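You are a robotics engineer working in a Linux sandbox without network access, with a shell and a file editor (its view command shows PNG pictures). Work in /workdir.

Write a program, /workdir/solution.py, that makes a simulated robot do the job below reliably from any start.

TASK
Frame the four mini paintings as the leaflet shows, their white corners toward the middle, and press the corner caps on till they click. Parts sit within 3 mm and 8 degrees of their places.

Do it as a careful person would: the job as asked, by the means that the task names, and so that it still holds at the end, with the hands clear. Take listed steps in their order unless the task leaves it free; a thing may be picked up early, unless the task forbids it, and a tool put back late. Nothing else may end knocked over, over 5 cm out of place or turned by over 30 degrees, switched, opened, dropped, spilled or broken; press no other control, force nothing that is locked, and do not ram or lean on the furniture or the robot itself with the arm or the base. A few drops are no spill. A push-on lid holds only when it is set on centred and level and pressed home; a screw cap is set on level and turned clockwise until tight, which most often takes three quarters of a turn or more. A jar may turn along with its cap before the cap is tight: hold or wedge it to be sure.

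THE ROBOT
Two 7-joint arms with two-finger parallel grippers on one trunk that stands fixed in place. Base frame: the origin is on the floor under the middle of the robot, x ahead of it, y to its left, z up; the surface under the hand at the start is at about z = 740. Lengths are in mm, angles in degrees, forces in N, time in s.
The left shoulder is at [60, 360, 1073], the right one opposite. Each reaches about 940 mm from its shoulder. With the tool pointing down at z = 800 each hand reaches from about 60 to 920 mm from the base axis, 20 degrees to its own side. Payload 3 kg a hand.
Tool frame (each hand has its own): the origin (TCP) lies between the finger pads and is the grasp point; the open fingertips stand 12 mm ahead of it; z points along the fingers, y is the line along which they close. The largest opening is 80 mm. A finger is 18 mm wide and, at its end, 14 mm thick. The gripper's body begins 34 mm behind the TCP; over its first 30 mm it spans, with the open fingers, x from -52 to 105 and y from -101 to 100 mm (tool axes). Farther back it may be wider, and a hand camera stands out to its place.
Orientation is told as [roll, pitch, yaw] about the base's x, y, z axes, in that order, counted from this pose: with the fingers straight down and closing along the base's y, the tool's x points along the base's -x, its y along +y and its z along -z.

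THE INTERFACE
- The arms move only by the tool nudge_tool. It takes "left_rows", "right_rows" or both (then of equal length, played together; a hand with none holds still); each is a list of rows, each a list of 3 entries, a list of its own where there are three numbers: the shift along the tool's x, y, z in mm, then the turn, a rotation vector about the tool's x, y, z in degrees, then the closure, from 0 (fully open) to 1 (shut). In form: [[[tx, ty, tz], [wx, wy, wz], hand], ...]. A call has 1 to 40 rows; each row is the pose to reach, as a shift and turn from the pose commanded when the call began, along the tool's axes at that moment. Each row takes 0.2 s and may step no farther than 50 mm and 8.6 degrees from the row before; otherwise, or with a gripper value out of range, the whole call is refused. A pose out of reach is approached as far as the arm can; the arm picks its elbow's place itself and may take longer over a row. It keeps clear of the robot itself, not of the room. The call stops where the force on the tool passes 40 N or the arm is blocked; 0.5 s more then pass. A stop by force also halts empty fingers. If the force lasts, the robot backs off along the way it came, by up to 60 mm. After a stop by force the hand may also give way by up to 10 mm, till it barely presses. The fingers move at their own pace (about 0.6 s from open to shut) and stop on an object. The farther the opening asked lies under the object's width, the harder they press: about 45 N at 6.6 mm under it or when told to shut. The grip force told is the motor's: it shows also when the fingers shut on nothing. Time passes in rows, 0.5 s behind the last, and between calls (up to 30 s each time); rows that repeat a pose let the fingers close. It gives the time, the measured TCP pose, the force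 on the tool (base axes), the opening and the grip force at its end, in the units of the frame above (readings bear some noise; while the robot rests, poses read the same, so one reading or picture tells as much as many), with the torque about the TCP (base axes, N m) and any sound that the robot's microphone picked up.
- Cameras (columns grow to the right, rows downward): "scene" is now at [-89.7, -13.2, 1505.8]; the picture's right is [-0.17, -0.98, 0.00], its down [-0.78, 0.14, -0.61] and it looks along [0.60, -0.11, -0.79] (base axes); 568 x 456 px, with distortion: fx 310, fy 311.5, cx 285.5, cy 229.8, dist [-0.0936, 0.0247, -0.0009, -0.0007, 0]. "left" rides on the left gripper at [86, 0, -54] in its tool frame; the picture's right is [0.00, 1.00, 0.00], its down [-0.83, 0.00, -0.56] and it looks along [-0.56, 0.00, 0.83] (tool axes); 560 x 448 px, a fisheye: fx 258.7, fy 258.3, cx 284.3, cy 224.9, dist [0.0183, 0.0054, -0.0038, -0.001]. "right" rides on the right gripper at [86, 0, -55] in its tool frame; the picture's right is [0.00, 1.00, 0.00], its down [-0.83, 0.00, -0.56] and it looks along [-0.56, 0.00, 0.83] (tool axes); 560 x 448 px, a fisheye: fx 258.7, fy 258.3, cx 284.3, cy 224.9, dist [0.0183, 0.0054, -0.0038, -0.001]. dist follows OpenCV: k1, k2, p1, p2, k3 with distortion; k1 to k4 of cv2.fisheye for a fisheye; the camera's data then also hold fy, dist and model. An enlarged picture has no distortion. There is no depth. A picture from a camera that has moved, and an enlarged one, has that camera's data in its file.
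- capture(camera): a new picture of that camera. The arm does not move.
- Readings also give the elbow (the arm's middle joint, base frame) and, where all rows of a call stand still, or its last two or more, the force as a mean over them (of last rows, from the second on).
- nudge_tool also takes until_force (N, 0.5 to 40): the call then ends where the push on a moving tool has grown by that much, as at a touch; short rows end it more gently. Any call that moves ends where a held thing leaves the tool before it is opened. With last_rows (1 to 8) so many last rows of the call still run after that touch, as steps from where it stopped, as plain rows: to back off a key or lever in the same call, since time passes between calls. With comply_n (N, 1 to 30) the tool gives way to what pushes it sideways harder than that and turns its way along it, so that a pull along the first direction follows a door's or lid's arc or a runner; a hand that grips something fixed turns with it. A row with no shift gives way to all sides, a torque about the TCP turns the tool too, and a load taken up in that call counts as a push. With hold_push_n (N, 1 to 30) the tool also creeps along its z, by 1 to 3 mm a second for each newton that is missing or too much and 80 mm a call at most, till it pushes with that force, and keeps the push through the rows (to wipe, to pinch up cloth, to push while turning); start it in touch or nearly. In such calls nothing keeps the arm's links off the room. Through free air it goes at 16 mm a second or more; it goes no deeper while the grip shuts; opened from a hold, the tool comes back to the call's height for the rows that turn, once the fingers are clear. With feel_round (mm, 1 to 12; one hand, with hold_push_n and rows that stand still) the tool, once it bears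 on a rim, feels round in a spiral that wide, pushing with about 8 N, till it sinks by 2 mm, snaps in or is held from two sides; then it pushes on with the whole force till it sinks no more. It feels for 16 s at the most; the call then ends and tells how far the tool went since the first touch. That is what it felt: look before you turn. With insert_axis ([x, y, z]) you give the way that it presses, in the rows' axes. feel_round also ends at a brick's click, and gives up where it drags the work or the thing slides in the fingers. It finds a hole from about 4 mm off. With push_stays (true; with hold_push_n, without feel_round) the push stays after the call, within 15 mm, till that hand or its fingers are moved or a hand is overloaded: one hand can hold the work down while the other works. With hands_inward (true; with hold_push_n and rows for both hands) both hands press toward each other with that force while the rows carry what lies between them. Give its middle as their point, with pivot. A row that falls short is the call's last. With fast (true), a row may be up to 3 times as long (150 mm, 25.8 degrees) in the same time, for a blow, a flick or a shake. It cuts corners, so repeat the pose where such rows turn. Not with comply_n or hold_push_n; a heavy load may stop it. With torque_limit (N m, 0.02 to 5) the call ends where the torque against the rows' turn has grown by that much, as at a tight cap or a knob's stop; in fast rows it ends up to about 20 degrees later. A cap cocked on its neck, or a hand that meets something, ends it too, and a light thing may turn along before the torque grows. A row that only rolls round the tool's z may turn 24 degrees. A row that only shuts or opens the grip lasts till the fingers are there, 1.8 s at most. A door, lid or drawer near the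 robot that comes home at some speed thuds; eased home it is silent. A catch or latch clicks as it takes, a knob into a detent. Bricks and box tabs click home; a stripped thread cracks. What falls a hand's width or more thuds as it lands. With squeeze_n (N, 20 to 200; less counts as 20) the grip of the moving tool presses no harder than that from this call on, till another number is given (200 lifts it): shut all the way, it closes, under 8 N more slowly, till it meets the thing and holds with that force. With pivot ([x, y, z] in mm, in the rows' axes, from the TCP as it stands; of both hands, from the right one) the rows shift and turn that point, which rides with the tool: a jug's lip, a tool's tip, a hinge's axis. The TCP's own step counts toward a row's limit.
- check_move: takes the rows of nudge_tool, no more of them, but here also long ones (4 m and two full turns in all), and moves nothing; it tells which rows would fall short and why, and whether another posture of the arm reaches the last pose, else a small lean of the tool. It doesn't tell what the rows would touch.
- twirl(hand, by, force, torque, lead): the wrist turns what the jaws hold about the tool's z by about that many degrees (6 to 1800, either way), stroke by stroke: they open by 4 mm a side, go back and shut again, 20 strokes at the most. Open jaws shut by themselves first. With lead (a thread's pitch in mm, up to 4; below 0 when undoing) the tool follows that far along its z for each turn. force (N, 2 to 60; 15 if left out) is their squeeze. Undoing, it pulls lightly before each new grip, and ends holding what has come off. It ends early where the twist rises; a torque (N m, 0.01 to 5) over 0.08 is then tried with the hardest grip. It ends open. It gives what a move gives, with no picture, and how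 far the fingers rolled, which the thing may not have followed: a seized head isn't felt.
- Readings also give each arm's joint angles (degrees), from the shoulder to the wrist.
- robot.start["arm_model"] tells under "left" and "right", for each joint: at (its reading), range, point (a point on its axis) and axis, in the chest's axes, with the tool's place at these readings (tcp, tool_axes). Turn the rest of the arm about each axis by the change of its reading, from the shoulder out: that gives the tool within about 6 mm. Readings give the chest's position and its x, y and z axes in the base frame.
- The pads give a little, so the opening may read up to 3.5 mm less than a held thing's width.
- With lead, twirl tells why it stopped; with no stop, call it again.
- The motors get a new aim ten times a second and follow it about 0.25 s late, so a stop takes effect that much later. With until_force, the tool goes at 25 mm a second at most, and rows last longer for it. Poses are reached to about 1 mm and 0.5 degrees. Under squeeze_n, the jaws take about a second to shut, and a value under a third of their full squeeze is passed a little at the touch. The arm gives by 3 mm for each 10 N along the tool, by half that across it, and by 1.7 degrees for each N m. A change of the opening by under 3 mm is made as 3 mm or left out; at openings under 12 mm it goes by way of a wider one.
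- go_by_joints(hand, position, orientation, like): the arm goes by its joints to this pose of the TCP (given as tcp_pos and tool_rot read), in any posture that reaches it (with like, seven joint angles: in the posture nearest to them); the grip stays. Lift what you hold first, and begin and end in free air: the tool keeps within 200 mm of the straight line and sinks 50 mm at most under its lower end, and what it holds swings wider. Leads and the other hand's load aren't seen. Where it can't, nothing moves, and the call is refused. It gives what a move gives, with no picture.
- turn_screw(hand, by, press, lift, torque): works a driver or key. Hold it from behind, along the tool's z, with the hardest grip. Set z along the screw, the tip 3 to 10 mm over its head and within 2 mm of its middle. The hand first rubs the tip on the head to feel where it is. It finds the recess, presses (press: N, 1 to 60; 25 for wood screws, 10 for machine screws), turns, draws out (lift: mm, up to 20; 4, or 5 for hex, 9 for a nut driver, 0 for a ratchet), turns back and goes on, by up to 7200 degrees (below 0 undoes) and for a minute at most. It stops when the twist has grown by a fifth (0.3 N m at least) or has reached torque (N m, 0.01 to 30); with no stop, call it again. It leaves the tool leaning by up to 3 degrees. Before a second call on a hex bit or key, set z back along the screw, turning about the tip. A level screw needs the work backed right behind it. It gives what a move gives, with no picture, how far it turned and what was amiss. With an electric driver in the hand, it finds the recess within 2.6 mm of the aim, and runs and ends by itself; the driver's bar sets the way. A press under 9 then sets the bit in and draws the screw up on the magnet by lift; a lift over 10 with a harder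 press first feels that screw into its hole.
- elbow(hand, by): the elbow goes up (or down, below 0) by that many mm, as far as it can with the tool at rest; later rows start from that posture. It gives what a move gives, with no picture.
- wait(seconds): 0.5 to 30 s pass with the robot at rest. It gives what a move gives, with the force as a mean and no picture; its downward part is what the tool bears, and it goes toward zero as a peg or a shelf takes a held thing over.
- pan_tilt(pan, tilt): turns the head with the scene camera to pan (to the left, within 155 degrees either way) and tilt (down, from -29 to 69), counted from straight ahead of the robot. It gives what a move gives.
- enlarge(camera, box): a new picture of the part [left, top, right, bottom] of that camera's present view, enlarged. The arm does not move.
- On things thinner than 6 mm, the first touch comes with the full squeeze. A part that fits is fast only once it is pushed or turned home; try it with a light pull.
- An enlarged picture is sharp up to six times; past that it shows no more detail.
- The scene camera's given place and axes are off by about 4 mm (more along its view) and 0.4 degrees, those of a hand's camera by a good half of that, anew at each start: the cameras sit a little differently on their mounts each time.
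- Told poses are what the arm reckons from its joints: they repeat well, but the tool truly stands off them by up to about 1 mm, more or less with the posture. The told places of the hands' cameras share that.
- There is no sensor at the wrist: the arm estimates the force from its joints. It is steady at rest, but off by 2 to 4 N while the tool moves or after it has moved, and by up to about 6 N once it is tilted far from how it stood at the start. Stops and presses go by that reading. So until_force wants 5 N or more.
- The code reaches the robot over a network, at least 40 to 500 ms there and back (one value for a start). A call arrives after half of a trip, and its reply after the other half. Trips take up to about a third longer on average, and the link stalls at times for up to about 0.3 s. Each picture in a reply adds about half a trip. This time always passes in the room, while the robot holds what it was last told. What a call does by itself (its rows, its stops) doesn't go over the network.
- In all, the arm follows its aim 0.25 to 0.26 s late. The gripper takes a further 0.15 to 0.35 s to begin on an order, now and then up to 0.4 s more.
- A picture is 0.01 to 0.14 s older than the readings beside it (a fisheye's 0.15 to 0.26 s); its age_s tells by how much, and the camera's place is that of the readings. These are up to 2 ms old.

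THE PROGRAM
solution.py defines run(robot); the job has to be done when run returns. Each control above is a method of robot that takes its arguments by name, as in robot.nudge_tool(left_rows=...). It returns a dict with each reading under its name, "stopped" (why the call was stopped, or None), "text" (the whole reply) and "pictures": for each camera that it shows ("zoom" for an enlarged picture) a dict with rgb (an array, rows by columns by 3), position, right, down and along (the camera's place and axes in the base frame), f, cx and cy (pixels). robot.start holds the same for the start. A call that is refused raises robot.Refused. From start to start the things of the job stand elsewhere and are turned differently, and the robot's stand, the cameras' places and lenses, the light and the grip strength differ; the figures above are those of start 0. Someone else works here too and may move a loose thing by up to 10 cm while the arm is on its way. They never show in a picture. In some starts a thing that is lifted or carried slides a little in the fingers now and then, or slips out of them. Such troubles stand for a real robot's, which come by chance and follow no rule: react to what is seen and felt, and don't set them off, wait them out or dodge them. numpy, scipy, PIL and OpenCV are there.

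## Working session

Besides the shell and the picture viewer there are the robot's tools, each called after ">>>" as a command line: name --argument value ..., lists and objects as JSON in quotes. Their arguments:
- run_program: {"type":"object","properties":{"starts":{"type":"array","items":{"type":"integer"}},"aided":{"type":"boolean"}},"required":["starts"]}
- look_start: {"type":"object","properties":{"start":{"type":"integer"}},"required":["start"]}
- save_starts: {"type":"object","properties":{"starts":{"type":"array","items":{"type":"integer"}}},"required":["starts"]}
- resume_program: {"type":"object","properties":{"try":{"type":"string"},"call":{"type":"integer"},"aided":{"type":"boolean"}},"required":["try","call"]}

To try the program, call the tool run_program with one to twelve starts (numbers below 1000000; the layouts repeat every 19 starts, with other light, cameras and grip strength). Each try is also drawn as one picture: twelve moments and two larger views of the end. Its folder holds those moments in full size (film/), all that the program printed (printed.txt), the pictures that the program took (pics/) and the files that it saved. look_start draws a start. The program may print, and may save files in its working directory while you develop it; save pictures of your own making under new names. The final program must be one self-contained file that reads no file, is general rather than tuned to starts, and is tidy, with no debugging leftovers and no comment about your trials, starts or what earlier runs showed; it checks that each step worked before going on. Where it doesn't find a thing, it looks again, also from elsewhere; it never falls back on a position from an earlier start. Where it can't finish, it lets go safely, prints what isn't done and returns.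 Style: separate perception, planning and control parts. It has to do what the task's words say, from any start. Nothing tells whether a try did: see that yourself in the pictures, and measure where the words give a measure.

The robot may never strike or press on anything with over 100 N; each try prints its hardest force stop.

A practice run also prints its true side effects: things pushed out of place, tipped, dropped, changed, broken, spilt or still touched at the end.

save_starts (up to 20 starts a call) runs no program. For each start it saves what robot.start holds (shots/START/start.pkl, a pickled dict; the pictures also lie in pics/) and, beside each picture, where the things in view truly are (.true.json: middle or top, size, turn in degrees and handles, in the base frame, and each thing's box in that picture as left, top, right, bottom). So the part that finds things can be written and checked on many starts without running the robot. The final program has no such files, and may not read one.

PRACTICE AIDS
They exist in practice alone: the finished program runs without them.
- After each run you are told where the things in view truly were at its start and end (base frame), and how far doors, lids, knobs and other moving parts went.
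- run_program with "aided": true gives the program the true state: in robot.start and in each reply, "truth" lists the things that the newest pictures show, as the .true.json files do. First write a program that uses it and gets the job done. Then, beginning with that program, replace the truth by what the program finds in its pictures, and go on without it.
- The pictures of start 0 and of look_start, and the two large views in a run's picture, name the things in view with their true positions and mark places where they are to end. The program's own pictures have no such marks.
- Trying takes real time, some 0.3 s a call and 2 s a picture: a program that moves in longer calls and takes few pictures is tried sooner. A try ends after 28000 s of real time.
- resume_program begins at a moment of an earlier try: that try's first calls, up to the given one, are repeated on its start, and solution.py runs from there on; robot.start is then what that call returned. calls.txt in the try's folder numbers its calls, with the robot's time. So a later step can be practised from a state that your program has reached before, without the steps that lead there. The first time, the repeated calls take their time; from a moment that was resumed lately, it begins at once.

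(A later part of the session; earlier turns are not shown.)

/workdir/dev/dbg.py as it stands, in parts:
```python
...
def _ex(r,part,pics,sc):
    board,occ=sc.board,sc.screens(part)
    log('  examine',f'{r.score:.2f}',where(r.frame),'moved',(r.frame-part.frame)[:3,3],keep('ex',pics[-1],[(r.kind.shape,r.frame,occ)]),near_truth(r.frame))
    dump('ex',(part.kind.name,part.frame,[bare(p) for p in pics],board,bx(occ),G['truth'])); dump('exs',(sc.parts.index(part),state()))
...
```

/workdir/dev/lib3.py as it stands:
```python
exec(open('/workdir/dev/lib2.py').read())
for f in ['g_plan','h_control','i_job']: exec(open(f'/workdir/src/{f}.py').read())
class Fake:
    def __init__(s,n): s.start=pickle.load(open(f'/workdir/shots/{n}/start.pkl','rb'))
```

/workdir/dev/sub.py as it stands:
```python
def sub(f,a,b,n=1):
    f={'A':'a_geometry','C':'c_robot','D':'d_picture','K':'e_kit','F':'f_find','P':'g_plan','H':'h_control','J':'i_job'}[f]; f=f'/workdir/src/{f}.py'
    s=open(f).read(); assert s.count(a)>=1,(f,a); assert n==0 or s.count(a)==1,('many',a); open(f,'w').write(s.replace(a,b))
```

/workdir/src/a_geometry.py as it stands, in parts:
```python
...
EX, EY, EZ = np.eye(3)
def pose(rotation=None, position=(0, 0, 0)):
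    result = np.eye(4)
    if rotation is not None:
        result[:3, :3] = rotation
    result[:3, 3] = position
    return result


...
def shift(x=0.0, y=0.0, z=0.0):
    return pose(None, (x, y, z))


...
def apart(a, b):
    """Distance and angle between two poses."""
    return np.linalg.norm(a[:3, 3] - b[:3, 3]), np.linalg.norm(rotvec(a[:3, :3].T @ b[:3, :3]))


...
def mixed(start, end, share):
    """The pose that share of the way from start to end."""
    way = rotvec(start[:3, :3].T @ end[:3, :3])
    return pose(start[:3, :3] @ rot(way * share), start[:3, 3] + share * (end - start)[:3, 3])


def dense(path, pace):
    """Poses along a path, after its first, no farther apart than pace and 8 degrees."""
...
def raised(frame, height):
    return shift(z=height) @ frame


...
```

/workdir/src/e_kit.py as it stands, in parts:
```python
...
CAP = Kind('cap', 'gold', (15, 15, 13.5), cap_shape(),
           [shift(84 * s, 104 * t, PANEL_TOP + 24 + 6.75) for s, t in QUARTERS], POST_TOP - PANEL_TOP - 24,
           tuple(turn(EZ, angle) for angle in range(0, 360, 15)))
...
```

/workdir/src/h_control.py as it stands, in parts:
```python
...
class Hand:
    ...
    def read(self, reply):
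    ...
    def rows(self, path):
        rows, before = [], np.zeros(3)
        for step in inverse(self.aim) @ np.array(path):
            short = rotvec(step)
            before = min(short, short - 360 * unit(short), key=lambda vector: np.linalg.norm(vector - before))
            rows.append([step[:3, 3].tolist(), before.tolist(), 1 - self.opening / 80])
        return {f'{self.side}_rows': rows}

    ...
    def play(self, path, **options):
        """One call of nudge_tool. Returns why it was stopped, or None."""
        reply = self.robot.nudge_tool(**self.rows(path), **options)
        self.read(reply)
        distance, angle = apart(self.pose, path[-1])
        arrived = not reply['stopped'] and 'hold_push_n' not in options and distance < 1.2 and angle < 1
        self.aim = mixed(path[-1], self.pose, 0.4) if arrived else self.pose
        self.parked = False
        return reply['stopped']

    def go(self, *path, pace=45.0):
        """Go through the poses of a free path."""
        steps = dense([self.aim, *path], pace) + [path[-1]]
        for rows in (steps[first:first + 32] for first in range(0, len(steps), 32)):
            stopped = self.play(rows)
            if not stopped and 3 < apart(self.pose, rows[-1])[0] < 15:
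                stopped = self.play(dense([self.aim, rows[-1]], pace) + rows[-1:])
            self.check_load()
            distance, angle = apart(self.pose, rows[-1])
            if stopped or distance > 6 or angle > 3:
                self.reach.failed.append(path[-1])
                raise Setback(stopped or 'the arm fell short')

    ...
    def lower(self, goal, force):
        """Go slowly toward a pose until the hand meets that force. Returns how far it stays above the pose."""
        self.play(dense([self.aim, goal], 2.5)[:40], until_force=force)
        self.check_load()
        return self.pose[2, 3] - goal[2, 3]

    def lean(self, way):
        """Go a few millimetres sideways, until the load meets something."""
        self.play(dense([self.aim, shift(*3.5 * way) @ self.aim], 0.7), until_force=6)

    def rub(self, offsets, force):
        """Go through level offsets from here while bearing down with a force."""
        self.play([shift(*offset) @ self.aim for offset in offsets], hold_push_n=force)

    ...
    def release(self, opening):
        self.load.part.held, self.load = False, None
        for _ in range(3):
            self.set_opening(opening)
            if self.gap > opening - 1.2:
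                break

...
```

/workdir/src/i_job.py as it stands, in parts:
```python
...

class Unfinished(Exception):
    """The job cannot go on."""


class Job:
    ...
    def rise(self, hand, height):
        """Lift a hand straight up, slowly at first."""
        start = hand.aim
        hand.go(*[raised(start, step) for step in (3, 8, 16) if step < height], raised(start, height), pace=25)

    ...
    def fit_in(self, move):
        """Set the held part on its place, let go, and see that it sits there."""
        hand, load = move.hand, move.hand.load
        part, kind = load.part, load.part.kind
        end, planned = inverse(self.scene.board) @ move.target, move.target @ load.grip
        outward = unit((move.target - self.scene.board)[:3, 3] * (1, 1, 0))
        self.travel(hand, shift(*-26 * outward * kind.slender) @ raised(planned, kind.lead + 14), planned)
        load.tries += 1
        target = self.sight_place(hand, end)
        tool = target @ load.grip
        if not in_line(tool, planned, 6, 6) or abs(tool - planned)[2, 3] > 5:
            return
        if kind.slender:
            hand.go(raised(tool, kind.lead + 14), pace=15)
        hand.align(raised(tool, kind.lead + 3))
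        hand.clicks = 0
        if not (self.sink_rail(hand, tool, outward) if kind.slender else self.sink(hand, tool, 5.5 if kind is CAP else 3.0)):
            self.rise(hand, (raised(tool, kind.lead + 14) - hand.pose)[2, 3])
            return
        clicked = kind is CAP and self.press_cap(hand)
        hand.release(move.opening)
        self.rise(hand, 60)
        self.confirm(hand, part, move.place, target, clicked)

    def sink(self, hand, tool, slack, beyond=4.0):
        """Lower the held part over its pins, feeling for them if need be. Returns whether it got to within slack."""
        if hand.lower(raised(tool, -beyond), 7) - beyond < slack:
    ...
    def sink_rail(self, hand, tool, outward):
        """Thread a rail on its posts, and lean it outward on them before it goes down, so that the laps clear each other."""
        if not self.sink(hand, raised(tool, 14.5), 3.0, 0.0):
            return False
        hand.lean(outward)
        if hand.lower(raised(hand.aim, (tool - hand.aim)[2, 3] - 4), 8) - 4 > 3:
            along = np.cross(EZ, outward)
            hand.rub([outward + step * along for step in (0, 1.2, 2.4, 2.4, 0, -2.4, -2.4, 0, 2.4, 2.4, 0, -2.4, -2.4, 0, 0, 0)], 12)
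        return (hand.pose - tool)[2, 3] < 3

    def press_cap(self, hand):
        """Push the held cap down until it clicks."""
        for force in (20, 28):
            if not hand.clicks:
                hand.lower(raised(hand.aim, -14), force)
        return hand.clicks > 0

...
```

```bash
cd /workdir && cp -r src src_v4 && cat dev/sub.py && cat > /tmp/e1.py <<'E'
exec(open('/workdir/dev/sub.py').read())
sub('H','''        distance, angle = apart(self.pose, path[-1])
        arrived = not reply['stopped'] and 'hold_push_n' not in options and distance < 1.2 and angle < 1
        self.aim = mixed(path[-1], self.pose, 0.4) if arrived else self.pose
        self.parked = False
        return reply['stopped']
''','''        distance, angle = apart(self.pose, path[-1])
        lost = reply['stopped'] or 'hold_push_n' in options or distance > 8 or angle > 3
        self.aim, self.parked = self.pose if lost else path[-1], False
        return reply['stopped']

    def glide(self, path):
        """One call through free air. What the arm misses the last pose by is made up for in the next call."""
        stopped = self.play(path)
        distance, angle = apart(self.pose, self.aim)
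        self.aim = mixed(self.aim, self.pose, 0.4) if distance < 1.2 and angle < 1 else self.pose
        return stopped
''')
sub('H','''            stopped = self.play(rows)
            if not stopped and 3 < apart(self.pose, rows[-1])[0] < 15:
                stopped = self.play(dense([self.aim, rows[-1]], pace) + rows[-1:])
''','''            stopped = self.glide(rows)
            if not stopped and 3 < apart(self.pose, rows[-1])[0] < 15:
                stopped = self.glide(dense([self.aim, rows[-1]], pace) + rows[-1:])
''')
sub('H','''    def lean(self, way):
        """Go a few millimetres sideways, until the load meets something."""
        self.play(dense([self.aim, shift(*3.5 * way) @ self.aim], 0.7), until_force=6)
''','''    def lean(self, offset, lift=0.0):
        """Aim a little beside where the load is held fast, so that the arm's give presses it that way."""
        here = pose(self.aim[:3, :3], self.pose[:3, 3] + lift * EZ)
        self.play([here, *dense([here, shift(*offset) @ here], 1.5), shift(*offset) @ here])
''')
sub('J','''        clicked = kind is CAP and self.press_cap(hand)
        hand.release(move.opening)
        self.rise(hand, 60)
''','''        clicked = kind is CAP and self.press_cap(hand)
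        if kind.slender:
            self.release_rail(hand, outward, move.opening)
        else:
            hand.release(move.opening)
        self.rise(hand, 60)
''')
sub('J','''        hand.lean(outward)
        if hand.lower(raised(hand.aim, (tool - hand.aim)[2, 3] - 4), 8) - 4 > 3:
            along = np.cross(EZ, outward)
            hand.rub([outward + step * along for step in (0, 1.2, 2.4, 2.4, 0, -2.4, -2.4, 0, 2.4, 2.4, 0, -2.4, -2.4, 0, 0, 0)], 12)
        return (hand.pose - tool)[2, 3] < 3
''','''        for lengthwise in (0, 1, -1):
            hand.lean(RAIL_LEAN * (outward + 0.7 * lengthwise * np.cross(EZ, outward)), lift=3 * abs(lengthwise))
            if hand.lower(raised(hand.aim, (tool - hand.aim)[2, 3] - 4), 11) - 4 < 4.5:
                return True
        return False

    def release_rail(self, hand, outward, opening):
        """Let go of a rail while pressing it outward on both posts, which leaves the most room for the next one."""
        hand.lean(RAIL_LEAN * outward, lift=0.5)
        seated = pose(hand.aim[:3, :3], hand.pose[:3, 3])
        hand.release(opening)
        hand.play([seated] * 2)
''')
sub('J','''class Unfinished(Exception):''','''RAIL_LEAN = 3.6


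class Unfinished(Exception):''')
E
python3 /tmp/e1.py && grep -n "def dense" -A14 src/a_geometry.py && cat src/f_find.py
```

```text
def sub(f,a,b,n=1):
    f={'A':'a_geometry','C':'c_robot','D':'d_picture','K':'e_kit','F':'f_find','P':'g_plan','H':'h_control','J':'i_job'}[f]; f=f'/workdir/src/{f}.py'
    s=open(f).read(); assert s.count(a)>=1,(f,a); assert n==0 or s.count(a)==1,('many',a); open(f,'w').write(s.replace(a,b))
102:def dense(path, pace):
103-    """Poses along a path, after its first, no farther apart than pace and 8 degrees."""
104-    steps = []
105-    for start, end in zip(path, path[1:]):
106-        distance, angle = apart(start, end)
107-        count = int(np.ceil(max(distance / pace, angle / 8.2, 1e-6)))
108-        steps += [mixed(start, end, (k + 1) / count) for k in range(count)]
109-    return steps
110-
111-
112-def raised(frame, height):
113-    return shift(z=height) @ frame
114-
115-
116-def tilt(frame):


# ======================================================================================
# Perception: finding the board, the leaflet and the parts
# ======================================================================================

TABLE_HEIGHT = 740.0
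SEARCH_STEP = 4.0
OUTWARD = (-EX, EX, -EY, EY)
# The ranges of log(red / green) and log(green / blue), measured against the bare work board.
TINTS = {'teal': ((-9, -0.18), (-0.12, 0.25)), 'pink': ((0.33, 9), (-9, -0.2)), 'blue': ((-0.8, 0.02), (-9, -0.2)),
         'gold': ((0.08, 0.5), (0.62, 9)), 'dark wood': ((0.24, 0.46), (0.2, 0.7)),
         'pale wood': ((0.12, 0.32), (0.18, 0.6)), 'neutral': ((-0.1, 0.11), (-0.12, 0.16))}
WARM_TINTS = ('gold', 'pale wood', 'dark wood')


def chroma(colours):
    logs = np.log(colours + 0.03)
    return logs[..., :2] - logs[..., 1:]


def likeness(colours, tint):
    """From 0 to 1, how much balanced colours look like the tint."""
    low, high = np.transpose(TINTS[tint])
    ratios = chroma(colours)
    return np.clip(0.5 + np.minimum(ratios - low, high - ratios).min(-1) / 0.05, 0, 1)


def board_grey(picture, board):
    """The colour of the bare work board in a picture."""
    points = apply(board, grid(np.arange(-165, 140, 8), [*range(-350, -130, 8), *range(134, 351, 8)], [0]))
    colours = picture.sample(picture.project(points[picture.shows(points)])[0])
    middle = np.zeros(2)
    for radius in (0.3, 0.15, 0.08, 0.08):
        plain = np.linalg.norm(chroma(colours) - middle, axis=1) < radius
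        middle = np.median(chroma(colours[plain]), axis=0)
    return np.median(colours[plain], axis=0)


def find_pads(pictures):
    """Where pictures, posed in the tool's frame, show the pads of the wide open fingers, and how clearly."""
    found = []
    for step in sorted(grid(*[np.arange(-9, 10, 3)] * 3), key=np.linalg.norm)[:200]:
        frame = fit(PADS, shift(*step), pictures, (3, 3, 3, 0.02, 0.02, 0.02), (3, 2, 1, 0.5, 0.5))
        found.append((frame, support(PADS, frame, pictures)[0]))
        if found[-1][1] > 0.7:
            break
    return max(found, key=lambda entry: entry[1])


def find_board_roughly(picture):
    """The likeliest pose of the board in an overview, as a cool slab with a dark panel, and its score."""
    step = 5.0
    xs, ys = np.arange(150, 1000, step), np.arange(-750, 750, step)
    logs = np.log(picture.colours(grid(xs, ys, [TABLE_HEIGHT + 20])) + 0.04).reshape(len(xs), len(ys), 3)
    warmth, light = logs[..., 0] - logs[..., 2], logs.mean(2)
    offsets = np.arange(-430, 431, step)

    def mean(image, mask):
        return cv2.filter2D(image.astype(np.float32), -1, (mask / mask.sum()).astype(np.float32))

    found = []
    for yaw in range(-60, 61, 4):
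        x, y, _ = np.moveaxis((grid(offsets, offsets, [0]) @ rot(EZ * yaw)).reshape(len(offsets), -1, 3), -1, 0)
        off_panel = np.maximum(np.abs(x) - 94, np.abs(y) - 114)
        off_board = np.maximum(np.abs(x - BOARD_SPAN[0].mean()) - 160, np.abs(y) - 360)
        dark = mean(light, (off_panel > 11) & (off_panel < 41)) - mean(light, off_panel < -4)
        cool = mean(warmth, (off_board > 5) & (off_board < 30)) - mean(warmth, (off_board < 0) & (off_panel > 11))
        score = np.maximum(dark, 0) * np.maximum(cool, 0)
        i, j = np.unravel_index(np.argmax(score), score.shape)
        found.append((pose(rot(EZ * yaw), (xs[i], ys[j], TABLE_HEIGHT + BOARD_THICKNESS)), score[i, j]))
    return max(found, key=lambda entry: entry[1])


def register(pictures, board, occluders):
    """The board's level pose near board. Each picture's camera is corrected so that it sees the board just there."""
    board = fit(BOARD, board, pictures, (15, 15, 0.5, 0.01, 0.01, 3), (25, 15, 8, 4, 2), occluders)
    for picture in pictures:
        seen = fit(BOARD, board, [picture], (2, 2, 2, 0.25, 0.25, 0.25), (4, 2.5, 1.5, 1), occluders)
        picture.correct(board @ inverse(seen))
    return board


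def over_views(pictures, points, rate, occluders=Boxes(), floor=0.3):
    """For each row of points, the mean of rate(picture, rows) over those that the pictures show, near ones counting most."""
    total, amount = np.zeros((2, len(points)))
    for picture in pictures:
        middles = points.mean(1)
        distance = np.linalg.norm(middles - picture.eye, axis=1)
        rows = np.nonzero((distance < 520) & picture.shows(middles, occluders))[0]
        for chunk in np.array_split(rows, len(rows) // 8000 + 1) if len(rows) else ():
            values, weights = rate(picture, chunk)
            weights = weights * picture.project(points[chunk])[1] * (350 / distance[chunk, None]) ** 3
            total[chunk] += (values * weights).mean(1)
            amount[chunk] += weights.mean(1)
    return total / np.maximum(amount, floor)


def tint_score(pictures, points, tint, occluders=Boxes()):
    """For each row of points, how much of it the pictures show in the tint."""
    return over_views(pictures, points, lambda picture, rows: (likeness(picture.colours(points[rows]), tint), 1.0),
                      occluders)


def edge_score(pictures, shape, frames, occluders):
    """For each pose of the shape, roughly how much of its outline the pictures show."""
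    pick = np.linspace(0, len(shape.points) - 1, 64).astype(int)
    points = apply_each(frames, shape.points[pick])

    def rate(picture, rows):
        rotations = frames[rows, :3, :3]
        way = unit(np.einsum('ni,nij->nj', picture.eye - frames[rows, :3, 3], rotations))
        facing = np.einsum('pkj,nj->npk', shape.normals[pick], way).max(2) > 0.1
        return picture.edges(points[rows], shape.tangents[pick] @ rotations.transpose(0, 2, 1)), facing

    return over_views(pictures, points, rate, occluders, floor=0.2)


def hole_score(pictures, shape, frames, occluders):
    """For each pose of the shape, how dark the pictures are where its holes should show."""
    points = apply_each(frames, shape.holes[:, :3])

    def rate(picture, rows):
        upward = np.sum(unit(picture.eye - frames[rows, :3, 3]) * frames[rows, :3, 2], axis=1)
        return picture.dark_spots(points[rows]), upward[:, None] * shape.holes[:, 3] > 0.25

    return over_views(pictures, points, rate, occluders, floor=0.1)


def find_leaflet(pictures, board):
    """The pose of the middle of the leaflet's lower edge, or None."""
    xs, ys = np.arange(150, 380, 4), np.arange(-600, 601, 4)
    points = apply(board, grid(xs, ys, [-BOARD_THICKNESS]))[:, None]
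    paper = (tint_score(pictures, points, 'neutral') - tint_score(pictures, points, 'pale wood')).reshape(len(xs), -1)
    along = np.linspace(-200, 200, 30)
    inside = np.vstack([grid([7], along, [0]), grid([12, 18, 24], [-202, -196, 196, 202], [0])])
    outside = np.vstack([grid([-7], along, [0]), grid([-2, 4, 10], [-232, -224, 224, 232], [0])])
    frames = poses(rot(np.arange(-24, 25, 2)[:, None] * EZ)[:, None],
                   grid(np.arange(156, 320, 4), np.arange(-320, 321, 8), [-BOARD_THICKNESS]))

    def mean(marks):
        cells = np.rint((apply_each(frames, marks)[..., :2] - (xs[0], ys[0])) / 4).astype(int)
        return paper[tuple(np.moveaxis(np.clip(cells, 0, np.array(paper.shape) - 1), -1, 0))].mean(1)

    scores = mean(inside) - mean(outside)
    if scores.max() < 0.6:
        return None
    screens = board_boxes().moved(board)
    return fit(leaflet_shape(), board @ frames[np.argmax(scores)], pictures, (3, 5, 4, 0.01, 0.05, 1.5), (6, 4, 3, 2), screens)


def off_board(spots):
    """How far spots in the board's frame lie outside each of its four edges."""
    return np.stack([BOARD_SPAN[0, 0] - spots[..., 0], spots[..., 0] - BOARD_SPAN[0, 1],
                     BOARD_SPAN[1, 0] - spots[..., 1], spots[..., 1] - BOARD_SPAN[1, 1]], axis=-1)


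def off_board_direction(board, frame):
    """The outward direction at the edge of the board that a pose is nearest to, or farthest beyond."""
    return board[:3, :3] @ OUTWARD[np.argmax(off_board(apply(inverse(board), frame[:3, 3])))]


def resting_poses(kind, spots, step):
    """The poses, in the board's frame, in which a part can rest over the spots: flat, or leaning on the board's edge."""
    yaws = rot(np.arange(0, 180, 3 if kind.slender else 7.5)[:, None] * EZ)
    sides = [np.eye(3), rot(90 * EX), rot(-90 * EX), rot(180 * EX)][:4 if kind.slender else 2]
    outside = off_board(spots)
    floor = np.where(outside.max(1) > 0, -BOARD_THICKNESS, 0.0)
    found = [poses((yaws @ side)[:, None], np.column_stack([spots[:, :2], floor + np.abs(side[2]) @ kind.half]))
             for side in sides]
    for edge, outward in enumerate(OUTWARD):
        near = spots[(outside.argmax(1) == edge) & (outside[:, edge] > -step)]
        overhang = off_board(near)[:, edge]
        reach = np.abs(outward @ yaws)[:, :2] @ kind.half[:2]
        slope = np.arange(BOARD_THICKNESS + 3, 2 * kind.half[0], 4.0)
        lean = np.arcsin(BOARD_THICKNESS / slope)
        needed = (slope - reach[:, None]) * np.cos(lean) + kind.half[2] * np.sin(lean)
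        i, j, k = np.nonzero((np.abs(overhang[:, None, None] - needed) < step / 2) & (slope < 2 * reach[:, None] + 4))
        if len(i):
            middles = near[i] + (needed[j, k] - overhang[i])[:, None] * outward
            middles[:, 2] = reach[j] * np.sin(lean[k]) + kind.half[2] * np.cos(lean[k]) - BOARD_THICKNESS
            found.append(poses(rot(np.degrees(lean[k])[:, None] * np.cross(EZ, outward)) @ yaws[j], middles))
    return np.concatenate(found)


def lies_flat(frame):
    return np.abs(frame[2, :3]).max() > np.cos(np.radians(2.5))


def at_rest(kind, frame, board):
    """The pose in which a part comes to rest on the board when it is let go at frame."""
    side = np.argmax(np.abs(frame[2, :3]))
    rotation = swing(frame[:3, side] * np.sign(frame[2, side]), EZ) @ frame[:3, :3]
    return pose(rotation, (*frame[:2, 3], board[2, 3] + kind.half[side]))


def nearest_views(pictures, point):
    shown = [picture for picture in pictures if picture.shows(point[None])[0]]
    return sorted(shown, key=lambda picture: np.linalg.norm(picture.eye - point))[:3]


def inner_points(kind):
    """Points well inside a part."""
    if kind.slender:
        return grid(np.linspace(-0.78, 0.78, 9), [0], [0]) * kind.half
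    return grid([-0.7, 0, 0.7], [-0.55, 0.55], [0]) * kind.half


def judge(kind, frame, pictures, occluders):
    """A part at frame, scored by how well its edges, colour, holes and ends show in the pictures."""
    def tinted(points, *others):
        return tint_score(pictures, apply(frame, points)[:, None], kind.tint, sum(others, occluders))

    score = support(kind.shape, frame, pictures, occluders)[0] * tinted(inner_points(kind)).mean() ** 0.5
    if len(kind.shape.holes):
        score *= 0.6 + 0.4 * hole_score(pictures, kind.shape, frame[None], occluders)[0]
    if kind.slender:
        ends = grid([-1, 1], [0], [0]) * kind.half + kind.solids.frames[0, :3, 3]
        score *= (0.6 + 0.4 * tinted(ends * (0.95, 1, 1)).min()) * (1.0 if tilt(frame) < 120 else 0.75)
        score *= 1.0 - 0.4 * tinted(ends * (1.1, 1, 1), kind.solids.moved(frame).grown(2)).max()
    return Part(kind, frame, score)


def refine(kind, frame, pictures, occluders, reaches=(4, 2.5, 1.5, 1)):
    """The part near frame that fits the pictures best."""
    spread = (4, 4, 0.7, 0.3, 0.3, 6) if lies_flat(frame) else (4, 4, 3, 5, 5, 6)
    return judge(kind, fit(kind.shape, frame, pictures, spread, reaches, occluders), pictures, occluders)


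def search(kind, pictures, board, spots, occluders, tries):
    """Likely parts of a kind over the spots (in the board's frame) that rest on the board or the table."""
    spots = spots + EZ * np.where(spots[:, 2:] < -1, 15.0, 9.0)
    spots = spots[tint_score(pictures, apply(board, spots)[:, None], kind.tint, occluders) > 0.45]
    frames = board @ resting_poses(kind, spots, SEARCH_STEP)
    if kind is SPACER:
        frames = frames[hole_score(pictures, kind.shape, frames, occluders) > 0.25]
    points = inner_points(kind)
    frames = frames[tint_score(pictures, apply_each(frames, points[[0, -1]]), kind.tint) > 0.35]
    colour = tint_score(pictures, apply_each(frames, points), kind.tint, occluders)
    best = np.argsort(-colour)[:min(40000, np.sum(colour > 0.5))]
    frames = frames[best]
    scores = colour[best] * edge_score(pictures, kind.shape, frames, occluders) * (1 - tilt(frames) / 900)
    ends = apply_each(frames, grid([-1, 1], [0], [0]) * kind.half)
    found = []
    while len(found) < tries and scores.max(initial=0) > 0.15:
        best = np.argmax(scores)
        found.append(refine(kind, frames[best], nearest_views(pictures, frames[best, :3, 3]), occluders))
        moved = np.minimum(*[np.linalg.norm(ends - pair, axis=2).max(1) for pair in (ends[best], ends[best, ::-1])])
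        alike = frames[:, :3, 2] @ frames[best, :3, 2] > 0.95
        scores = scores * np.where(moved < 0.7 * kind.half[0], np.where(alike & (moved < 9), 0.0, 0.85), 1.0)
    return found


def search_caps(pictures, board, spots, occluders):
    """Small golden blobs over the spots, as upright caps."""
    ring = rot(np.arange(0, 360, 45)[:, None] * EZ) @ EX
    frames = board @ poses(np.eye(3), spots + EZ * CAP.half[2])
    inside = tint_score(pictures, apply_each(frames, 4.5 * ring), 'gold', occluders)
    frames, inside = frames[inside > 0.25], inside[inside > 0.25]
    scores = inside - 1.5 * tint_score(pictures, apply_each(frames, 17 * ring), 'gold', occluders)
    found = []
    while scores.max(initial=0) > 0.15:
        best = np.argmax(scores)
        distance = np.linalg.norm(frames[:, :2, 3] - frames[best, :2, 3], axis=1)
        weights = np.maximum(scores - 0.6 * scores[best], 0) * (distance < 9)
        frame = frames[best].copy()
        frame[:2, 3] = weights @ frames[:, :2, 3] / weights.sum()
        found.append(Part(CAP, frame, 0.7 * scores[best]))
        scores[distance < 14] = 0
    return found


class Trace:
    """Where a picture shows a kind's tint that no known thing explains (1), and where it shows another (-1).

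    It is a chart of the board's plane round some spots. Its points are given in the board's frame.
    """

    def __init__(self, kind, picture, board, known, spots):
< truncated lines 298-381 >
...frame; a third where no picture shows that face."""
    points = apply(frame, kind.white_corner * np.array([[1, 1, 1], [0.88, 1, 1], [1, 0.82, 1], [1.08, 1.1, 1]]))
    facing = [picture for picture in pictures if unit(picture.eye - points[0]) @ frame[:3, 2] > 0.2]

    def rate(picture, rows):
        colours = picture.colours(points[rows, None])
        return likeness(colours, 'neutral') * np.clip((colours.mean(-1) - 0.8) / 0.5, 0, 1), 1.0

    shown = any(picture.shows(points, occluders).any() for picture in facing)
    return over_views(facing, points[:, None], rate, occluders).mean() if shown else 0.3


def oriented(part, pictures, board, occluders, before=None):
    """The part with its top side settled, which its outline leaves open. In doubt it is as it was seen before.

    A painting tells it by its white corner. A spacer is taken to have its top up or, having tipped off the board,
    away from the board.
    """
    def likelihood(frame):
        kept = before is not None and apart(frame, before)[1] < 90
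        if part.kind.white_corner:
            return whiteness(part.kind, frame, pictures, occluders) + 0.25 * kept
        return frame[:3, 2] @ (EZ + 0.3 * off_board_direction(board, frame)) + 1.6 * kept

    if part.kind.white_corner or part.kind is SPACER:
        part.frame = max((part.frame @ turn(axis, 180) for axis in (np.zeros(3), EX, EY, EZ)), key=likelihood)
    return part


def with_best(found, candidates, scene):
    """The parts found, and the best of the candidates as far as the scene lacks them and has room for them."""
    found = list(found)
    for part in sorted(candidates, key=scene.belief, reverse=True):
        needed = sum(other.kind is part.kind for other in found) < scene.missing().count(part.kind)
        if needed and part.score > 0.2 and not part.solids.grown(-3).touching(solids_of(scene.parts + found)).any():
            found.append(part)
    return found


def find_parts(pictures, scene, spots):
    """The parts that the scene lacks which the pictures show over the spots.

    Those that are not plainly seen lying about the panel are also looked for on top of things.
    """
    board, wanted, found = scene.board, scene.missing() if len(spots) else [], []
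    plain = spots[(spots[:, 2] < 1) & ((np.abs(spots[:, 0] - 4) > 112) | (np.abs(spots[:, 1]) > 126))]
    for group in (PAINTINGS, [LONG_RAIL, SHORT_RAIL], [SPACER], [CAP]):
        occluders, candidates = scene.screens() + solids_of(found), []
        for kind in group:
            if kind in wanted and len(plain):
                candidates += (search_caps(pictures, board, plain, occluders) if kind is CAP else
                               search(kind, pictures, board, plain, occluders, 5 + 5 * wanted.count(kind)))
        found = with_best(found, candidates, scene)
    sure = [part for part in found if scene.belief(part) > (0.3 if part.kind is CAP else 0.5)]
    occluders, candidates = scene.screens() + solids_of(sure), [part for part in found if part not in sure]
    for kind in KINDS:
        if sum(part.kind is kind for part in sure) < wanted.count(kind):
            candidates += [Part(kind, part.frame, 0.85 * part.score)
                           for part in search_fallen(kind, pictures, board, scene.parts + sure, spots, occluders)]
    found = with_best(sure, candidates, scene)
    return [oriented(part, pictures, board, scene.screens() + solids_of([other for other in found if other is not part]))
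            for part in found]


# ======================================================================================
# Perception: close looks at a single part
# ======================================================================================

SURE_SCORE = 0.6


def clear_score(kind):
    """The score from which a close look counts as showing a part."""
    return 0.33 if kind is CAP else 0.55


def close_score(kind, frame, pictures, occluders):
    """From 0 to 1, how well close pictures bear out a part at frame. Flat faces may glare, so only their edges count."""
    edges = support(kind.shape, frame, pictures, occluders)[0]
    if kind is CAP:
        colour = tint_score(pictures, apply(frame, inner_points(kind))[:, None], kind.tint).mean()
        return edges * min(1.0, 0.3 + 1.5 * colour) * cap_end_score(frame, pictures, occluders)
    return edges * min(1.0, 0.3 + 1.6 * weakest_side(kind, frame, pictures, occluders))


def weakest_side(kind, frame, pictures, occluders):
    """How well the pictures bear out the edges at the worst of a part's ends and sides; 0.6 for one out of view."""
    matches = [Match(kind.shape, frame, picture, occluders, 1.0) for picture in pictures]
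    points, tangents, agreement = map(np.concatenate, zip(*[(m.local, m.tangents, m.agreement(frame)) for m in matches]))
    sides = [(side * points[:, axis] > 0.75 * kind.half[axis]) & (np.abs(tangents[:, axis]) < 0.7)
             for axis in (0, 1) for side in (-1, 1)]
    return min((agreement[side].sum() + 1.2) / (side.sum() + 2) for side in sides)


def cap_end_score(frame, pictures, occluders):
    """How well it agrees with the pictures that a cap at frame has its dark hole in its base and none in its top."""
    ring = rot(np.outer(np.arange(0, 360, 30), EZ)) @ EX
    scores = [1.0]
    for picture, end in itertools.product(pictures, (-1, 1)):
        middle = apply(frame, end * CAP.half[2] * EZ)
        if end * unit(picture.eye - middle) @ frame[:3, 2] > 0.25 and picture.shows(middle[None], occluders)[0]:
            inner, outer = (np.median(picture.colours(middle + radius * ring @ frame[:3, :3].T).mean(1))
                            for radius in (1.8, 4.8))
            hollow = np.clip(np.log((outer + 0.02) / (inner + 0.02)) / 0.5 - 0.3, 0, 1)
            scores.append(1 - 0.3 * (hollow if end > 0 else 1 - hollow))
    return min(scores)


def guesses(part, pictures, scene):
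    """Poses to start from in a close look at a part: it may lie on another side than it seemed from afar."""
    if part.kind is CAP:
        spots = scene.floor_under(apply(inverse(scene.board), part.frame[:3, 3]) + grid(*[np.arange(-16, 17, 2)] * 2, [0]), part)
        blobs = [blob.frame for blob in search_caps(pictures[-1:], scene.board, spots, scene.screens(part))[:2]]
        sides = [np.eye(4), turn(EX, 180)] + [shift(z=0.75) @ turn(EZ, yaw) @ turn(EY, 90) for yaw in range(0, 360, 20)]
        return [part.frame] + [blob @ side for blob in blobs for side in sides]
    if part.kind.slender:
        frames = [part.frame @ turn(EX, angle) for angle in range(0, 360, 90)]
        heights = [part.kind.half[1 + np.argmax(np.abs(frame[2, 1:3]))] for frame in frames]
        return [raised(frame, height - heights[0]) for frame, height in zip(frames, heights)]
    return [part.frame] + [shift(*step) @ part.frame for step in 6 * np.array([EX, -EX, EY, -EY])]


def examine(part, pictures, scene):
    """A loose part as close pictures show it, scored by the last of them."""
    occluders = scene.screens(part)

    def settled(frame, reaches):
        spread = (3, 3, 1.5, 0.3, 0.3, 8) if lies_flat(frame) else (3, 3, 3, 5, 5, 6)
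        frame = fit(part.kind.shape, frame, pictures, spread, reaches, occluders)
        return Part(part.kind, frame, close_score(part.kind, frame, pictures, occluders))

    found = sorted((settled(frame, (4, 2, 1)) for frame in guesses(part, pictures, scene)),
                   key=lambda guess: -guess.score)
    best = max((settled(guess.frame, (1.5, 0.8, 0.5)) for guess in found[:3]), key=lambda guess: guess.score)
    best.score = close_score(part.kind, best.frame, pictures[-1:], occluders)
    return oriented(best, pictures, scene.board, occluders, part.frame)


def measure_grip(kind, tool, grip, pictures):
    """The tool's pose in the frame of the part between its jaws, and how clearly that shows.

    The part may have slid, and a cap may have rolled over; such a pose has to fit better by a margin.
    """
    def settled(frame, spread, reaches, margin):
        frame = fit(kind.shape, tool @ frame, pictures, spread, reaches, basis=tool[:3, :3])
        return frame, support(kind.shape, frame, pictures)[0], margin

    held = inverse(grip)
    found = [settled(held, (2, 0.3, 1, 0.6, 1.5, 0.6), (3, 2, 1, 0.6), 0.0)]
    for along, down, angle in grid([-8, 0, 8], [-5, 0, 5], [-12, 0, 12]) if found[0][1] < 0.5 else ():
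        found.append(settled(shift(along, 0, down) @ turn(EY, angle) @ held, (4, 0.3, 3, 0.6, 6, 0.6), (5, 3, 1.5, 0.6), 0.05))
    for angle in range(45, 360, 45) if kind is CAP else ():
        rolled = pose(rot(angle * EY) @ held[:3, :3], held[:3, 3])
        found.append(settled(rolled, (2, 0.5, 2, 10, 15, 10), (3, 2, 1, 0.6), 0.16))
    frame, score, _ = max(found, key=lambda entry: entry[1] - entry[2])
    return inverse(frame) @ tool, score


def find_post(tip, pictures, occluders):
    """The pose of a post's top near tip, and how clearly it shows."""
    frames = [fit(POST_TIP, shift(*step) @ tip, pictures, (1, 1, 0.1, 0.01, 0.01, 0.01), (0.9, 0.5, 0.3), occluders)
              for step in grid(*[np.linspace(-2.4, 2.4, 5)] * 2, [0])]
    return max(((frame, support(POST_TIP, frame, pictures, occluders)[0]) for frame in frames), key=lambda pair: pair[1])


def find_seated(part, target, pictures, scene):
    """A part that should sit at target, as the pictures show it."""
    kind, occluders = part.kind, scene.screens(part)
    sideways = 0.5 if kind is CAP else 1.5
    frames = [fit(kind.shape, raised(target, height), pictures, (sideways, sideways, 3, 3, 3, 2), (3, 2, 1, 0.6), occluders)
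              for height in (0, 4, 9)]
    found = [Part(kind, frame, support(kind.shape, frame, pictures, occluders)[0]) for frame in frames]
    return oriented(max(found, key=lambda seen: seen.score + 0.05 * (seen is found[0])), pictures, scene.board, occluders, target)


class Scene:
    """What is known of the table: the board, the leaflet (in the board's frame) and the parts."""

    SIDES = Boxes.spanning((-900, 900, -900, 900, -60, -BOARD_THICKNESS), (-400, 600, -900, -650, -60, 900),
                           (-220, 600, 545, 900, -60, 45))

    def __init__(self, board):
        self.board = self.surveyed_board = board
        self.leaflet = Boxes.spanning((160, 400, -450, 450, -20, 270))
        self.parts, self.refuted = [], []

    def move_board(self, board, surveyed=False):
        """Take the board to be at another pose, and all that lies about along with it.

        Single pictures only adjust the pose; they start from the surveyed one, so that their errors do not add up.
        """
        if surveyed:
            self.surveyed_board = board
        for part in self.parts:
            if not part.held:
                part.frame = board @ inverse(self.board) @ part.frame
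        self.board = board

    def lying(self, without=None):
        return solids_of([part for part in self.parts if part is not without and not part.held])

    def fixed(self):
        """The board and what has been fitted on it."""
        return board_boxes().moved(self.board) + solids_of([part for part in self.parts if part.place is not None])

    def obstacles(self, without=None):
        return (board_boxes() + self.SIDES + self.leaflet.grown(1)).moved(self.board) + self.lying(without)

    def screens(self, without=None):
        """What may hide a part from a camera."""
        return ((board_boxes(3.0) + self.leaflet).moved(self.board) + self.lying(without)).grown(-0.3)

    def overhang(self, part):
        """How far a part's middle lies outside the board."""
        return off_board(apply(inverse(self.board), part.frame[:3, 3])).max()

    def free_places(self, kind):
        return [place for place in kind.places if not any(part.place is place for part in self.parts)]

    def loose(self, kinds):
        return [part for part in self.parts if part.kind in kinds and part.place is None]

    def step(self):
        """The kinds of part that the leaflet asks for next; none when the frame is done."""
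        return next((kinds for kinds in STEPS if any(self.free_places(kind) for kind in kinds)), [])

    def in_the_way(self, part):
        """Whether a part lies on the panel or on another part, or is a cap that the frame would shut in behind it."""
        if part.kind is CAP and off_board(apply(inverse(self.board), part.frame[:3, 3]))[1] > -6:
            return True
        lower = [other for other in self.parts if other.frame[2, 3] < part.frame[2, 3] - 4]
        panel = Boxes.spanning((-98, 98, -118, 118, 0, PANEL_TOP)).moved(self.board)
        return part.solids.moved(shift(z=-3)).touching(panel + solids_of(lower)).any()

    def due(self):
        """The loose parts to deal with now: first those in the way, then those of the present step."""
        return [part for part in self.loose(KINDS) if part.setbacks < 5 and self.in_the_way(part)] or self.loose(self.step())

    def place_under(self, part):
        """A free place of the present step that a loose part already sits on or over, with its pose there; or None."""
        for place in self.free_places(part.kind) if part.kind in self.step() else ():
            for target in self.board @ place @ np.array(part.kind.symmetries):
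                offsets = apply(part.frame, part.kind.box.corners()) - apply(target, part.kind.box.corners())
                if np.abs(offsets[:, :2]).max() < 3.5 and offsets[:, 2].max() < part.kind.lead - 2:
                    return place, target
        return None

    def missing(self):
        """One entry for each part that is not known to be anywhere."""
        return [kind for kind in KINDS for _ in range(len(kind.places) - sum(part.kind is kind for part in self.parts))]

    def refute(self, part):
        self.parts.remove(part)
        self.refuted.append(part)

    def belief(self, part):
        """The score of a find, but lower for a weak one where a close look has shown no such part."""
        refuted = sum(other.kind is part.kind and apart(other.frame, part.frame)[0] < 12 for other in self.refuted)
        return part.score * (1.0 if part.score > 0.55 else 0.5 ** refuted)

    def floor_under(self, spots, without=None):
        """The spots (in the board's frame), each set on the table or on whatever else is highest there."""
        solids = board_boxes() + self.lying(without).moved(inverse(self.board))
        low, drop = spots * (1, 1, 0) - BOARD_THICKNESS * EZ, 150 * EZ
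        return low + np.outer(1 - solids.free_share(low + drop, low), drop)

    def spots(self, near=None, radius=140.0):
        """Points in the board's frame on which parts may lie: all, or those near a point of the room."""
        spots = grid(np.arange(-215, 260, SEARCH_STEP), np.arange(-520, 521, SEARCH_STEP), [0])
        if near is not None:
            spots = spots[np.linalg.norm((apply(self.board, spots) - near)[:, :2], axis=1) < radius]
        return self.floor_under(spots)
```

```bash
cd /workdir && cat dev/lib4.py dev/t_ex.py; python3 - <<'E'
import cv2,numpy as np
ims=[cv2.imread(f'/workdir/runs/016_start43/d{n:04d}_ex.jpg') for n in (308,324,340)]
print([i.shape for i in ims])
cv2.imwrite('/workdir/v/a.png',np.hstack([cv2.resize(i,(620,620)) for i in ims]))
E
```

```text
exec(open('/workdir/dev/lib3.py').read())
import glob
BY={k.name:k for k in KINDS}
def pic_of(d):
    p=Picture.__new__(Picture); p.__dict__.update(d); p.rgb=d['rgb'].astype(np.float32); p.size=np.array(p.rgb.shape[1::-1]); p.blinds=Boxes(*d['blinds']); p._blurred={}; return p
def ld(run,n,name): return pickle.load(open(glob.glob(f'/workdir/runs/{run}*/p{n:04d}_{name}.pkl')[0],'rb'))
def ortho(pic,frame,xs,ys,z,res=0.05):
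    X,Y=np.meshgrid(np.arange(xs[0],xs[1],res),np.arange(ys[1],ys[0],-res))
    P=apply(frame,np.stack([X,Y,np.full_like(X,z)],-1)); uv=pic.project(P)[0].astype(np.float32)
    im=cv2.remap(pic.rgb,uv,None,cv2.INTER_CUBIC); im=(255*(np.clip(im,0,255)[...,::-1]/255.)**0.7).astype(np.uint8).copy()
    for x in range(int(xs[0])+1,int(xs[1])):
        u=int((x-xs[0])/res); cv2.line(im,(u,0),(u,14 if x%5==0 else 6),(0,0,255))
        if x%5==0: cv2.putText(im,str(x),(u-10,28),0,0.4,(0,0,255))
    for y in range(int(ys[0])+1,int(ys[1])):
        v=int((ys[1]-y)/res); cv2.line(im,(0,v),(14 if y%5==0 else 6,v),(0,0,255))
        if y%5==0: cv2.putText(im,str(y),(16,v+4),0,0.4,(0,0,255))
    return im
def job_of(st,n=0):
    job=Job.__new__(Job); job.hands=[Hand(Fake(n),k) for k in ('left','right')]; sc=job.scene=Scene(st['board']); job.planner=Planner(sc,job.hands)
    sc.leaflet=Boxes(*st['leaflet']); sc.surveyed_board=st.get('datum',st['board'])
    for name,fr,score,place,held,det,sb in st['parts']:
        k=BY[name]; sc.parts.append(Part(k,fr,score,None if place is None else [p for p in k.places if np.allclose(p,place)][0],held,det,sb))
    for h,d in zip(job.hands,st['hands']):
        h.reach.failed=d.pop('failed'); l=d.pop('load'); h.__dict__.update(d)
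        if l: h.load=Load(sc.parts[l[0]],*l[1:])
    return job
exec(open('/workdir/dev/lib4.py').read())
import collections
np.set_printoptions(precision=2,suppress=True,linewidth=200)
R=collections.defaultdict(list)
for f in sorted(sum((glob.glob(f'/workdir/runs/{r}*/p*_ex.pkl') for r in sys.argv[2:]),[]))[int(sys.argv[1])::2]:
    name,fr,pics,board,occ,truth=pickle.load(open(f,'rb')); k=BY[name]; pics=[pic_of(p) for p in pics]
    sc=Scene(board); sc.screens=lambda p,occ=occ:Boxes(*occ)
    r=examine(Part(k,fr),pics,sc)
    T=[t for t in truth if NAMES.get(t['name']) is k]
    t=min(T,key=lambda t:np.linalg.norm(r.frame[:3,3]-t['centre'])) if T else None
    good=t is not None and np.linalg.norm(r.frame[:3,3]-t['centre'])<4.5
    if good and k.white_corner and (abs((heading(r.frame)-t['yaw']+180)%360-180)>10 or abs(tilt(r.frame)-t['tilt'])>10): print('ORIENT',f,r.score)
    if good!=(r.score>clear_score(k)): print(f[14:],name,good,round(r.score,2))
    R[name.split()[-1],bool(good)].append(r.score)
for k in sorted(R): print(k,len(R[k]),np.percentile(R[k],[0,5,50,95,100]))
[(560, 560, 3), (560, 560, 3), (560, 560, 3)]
```

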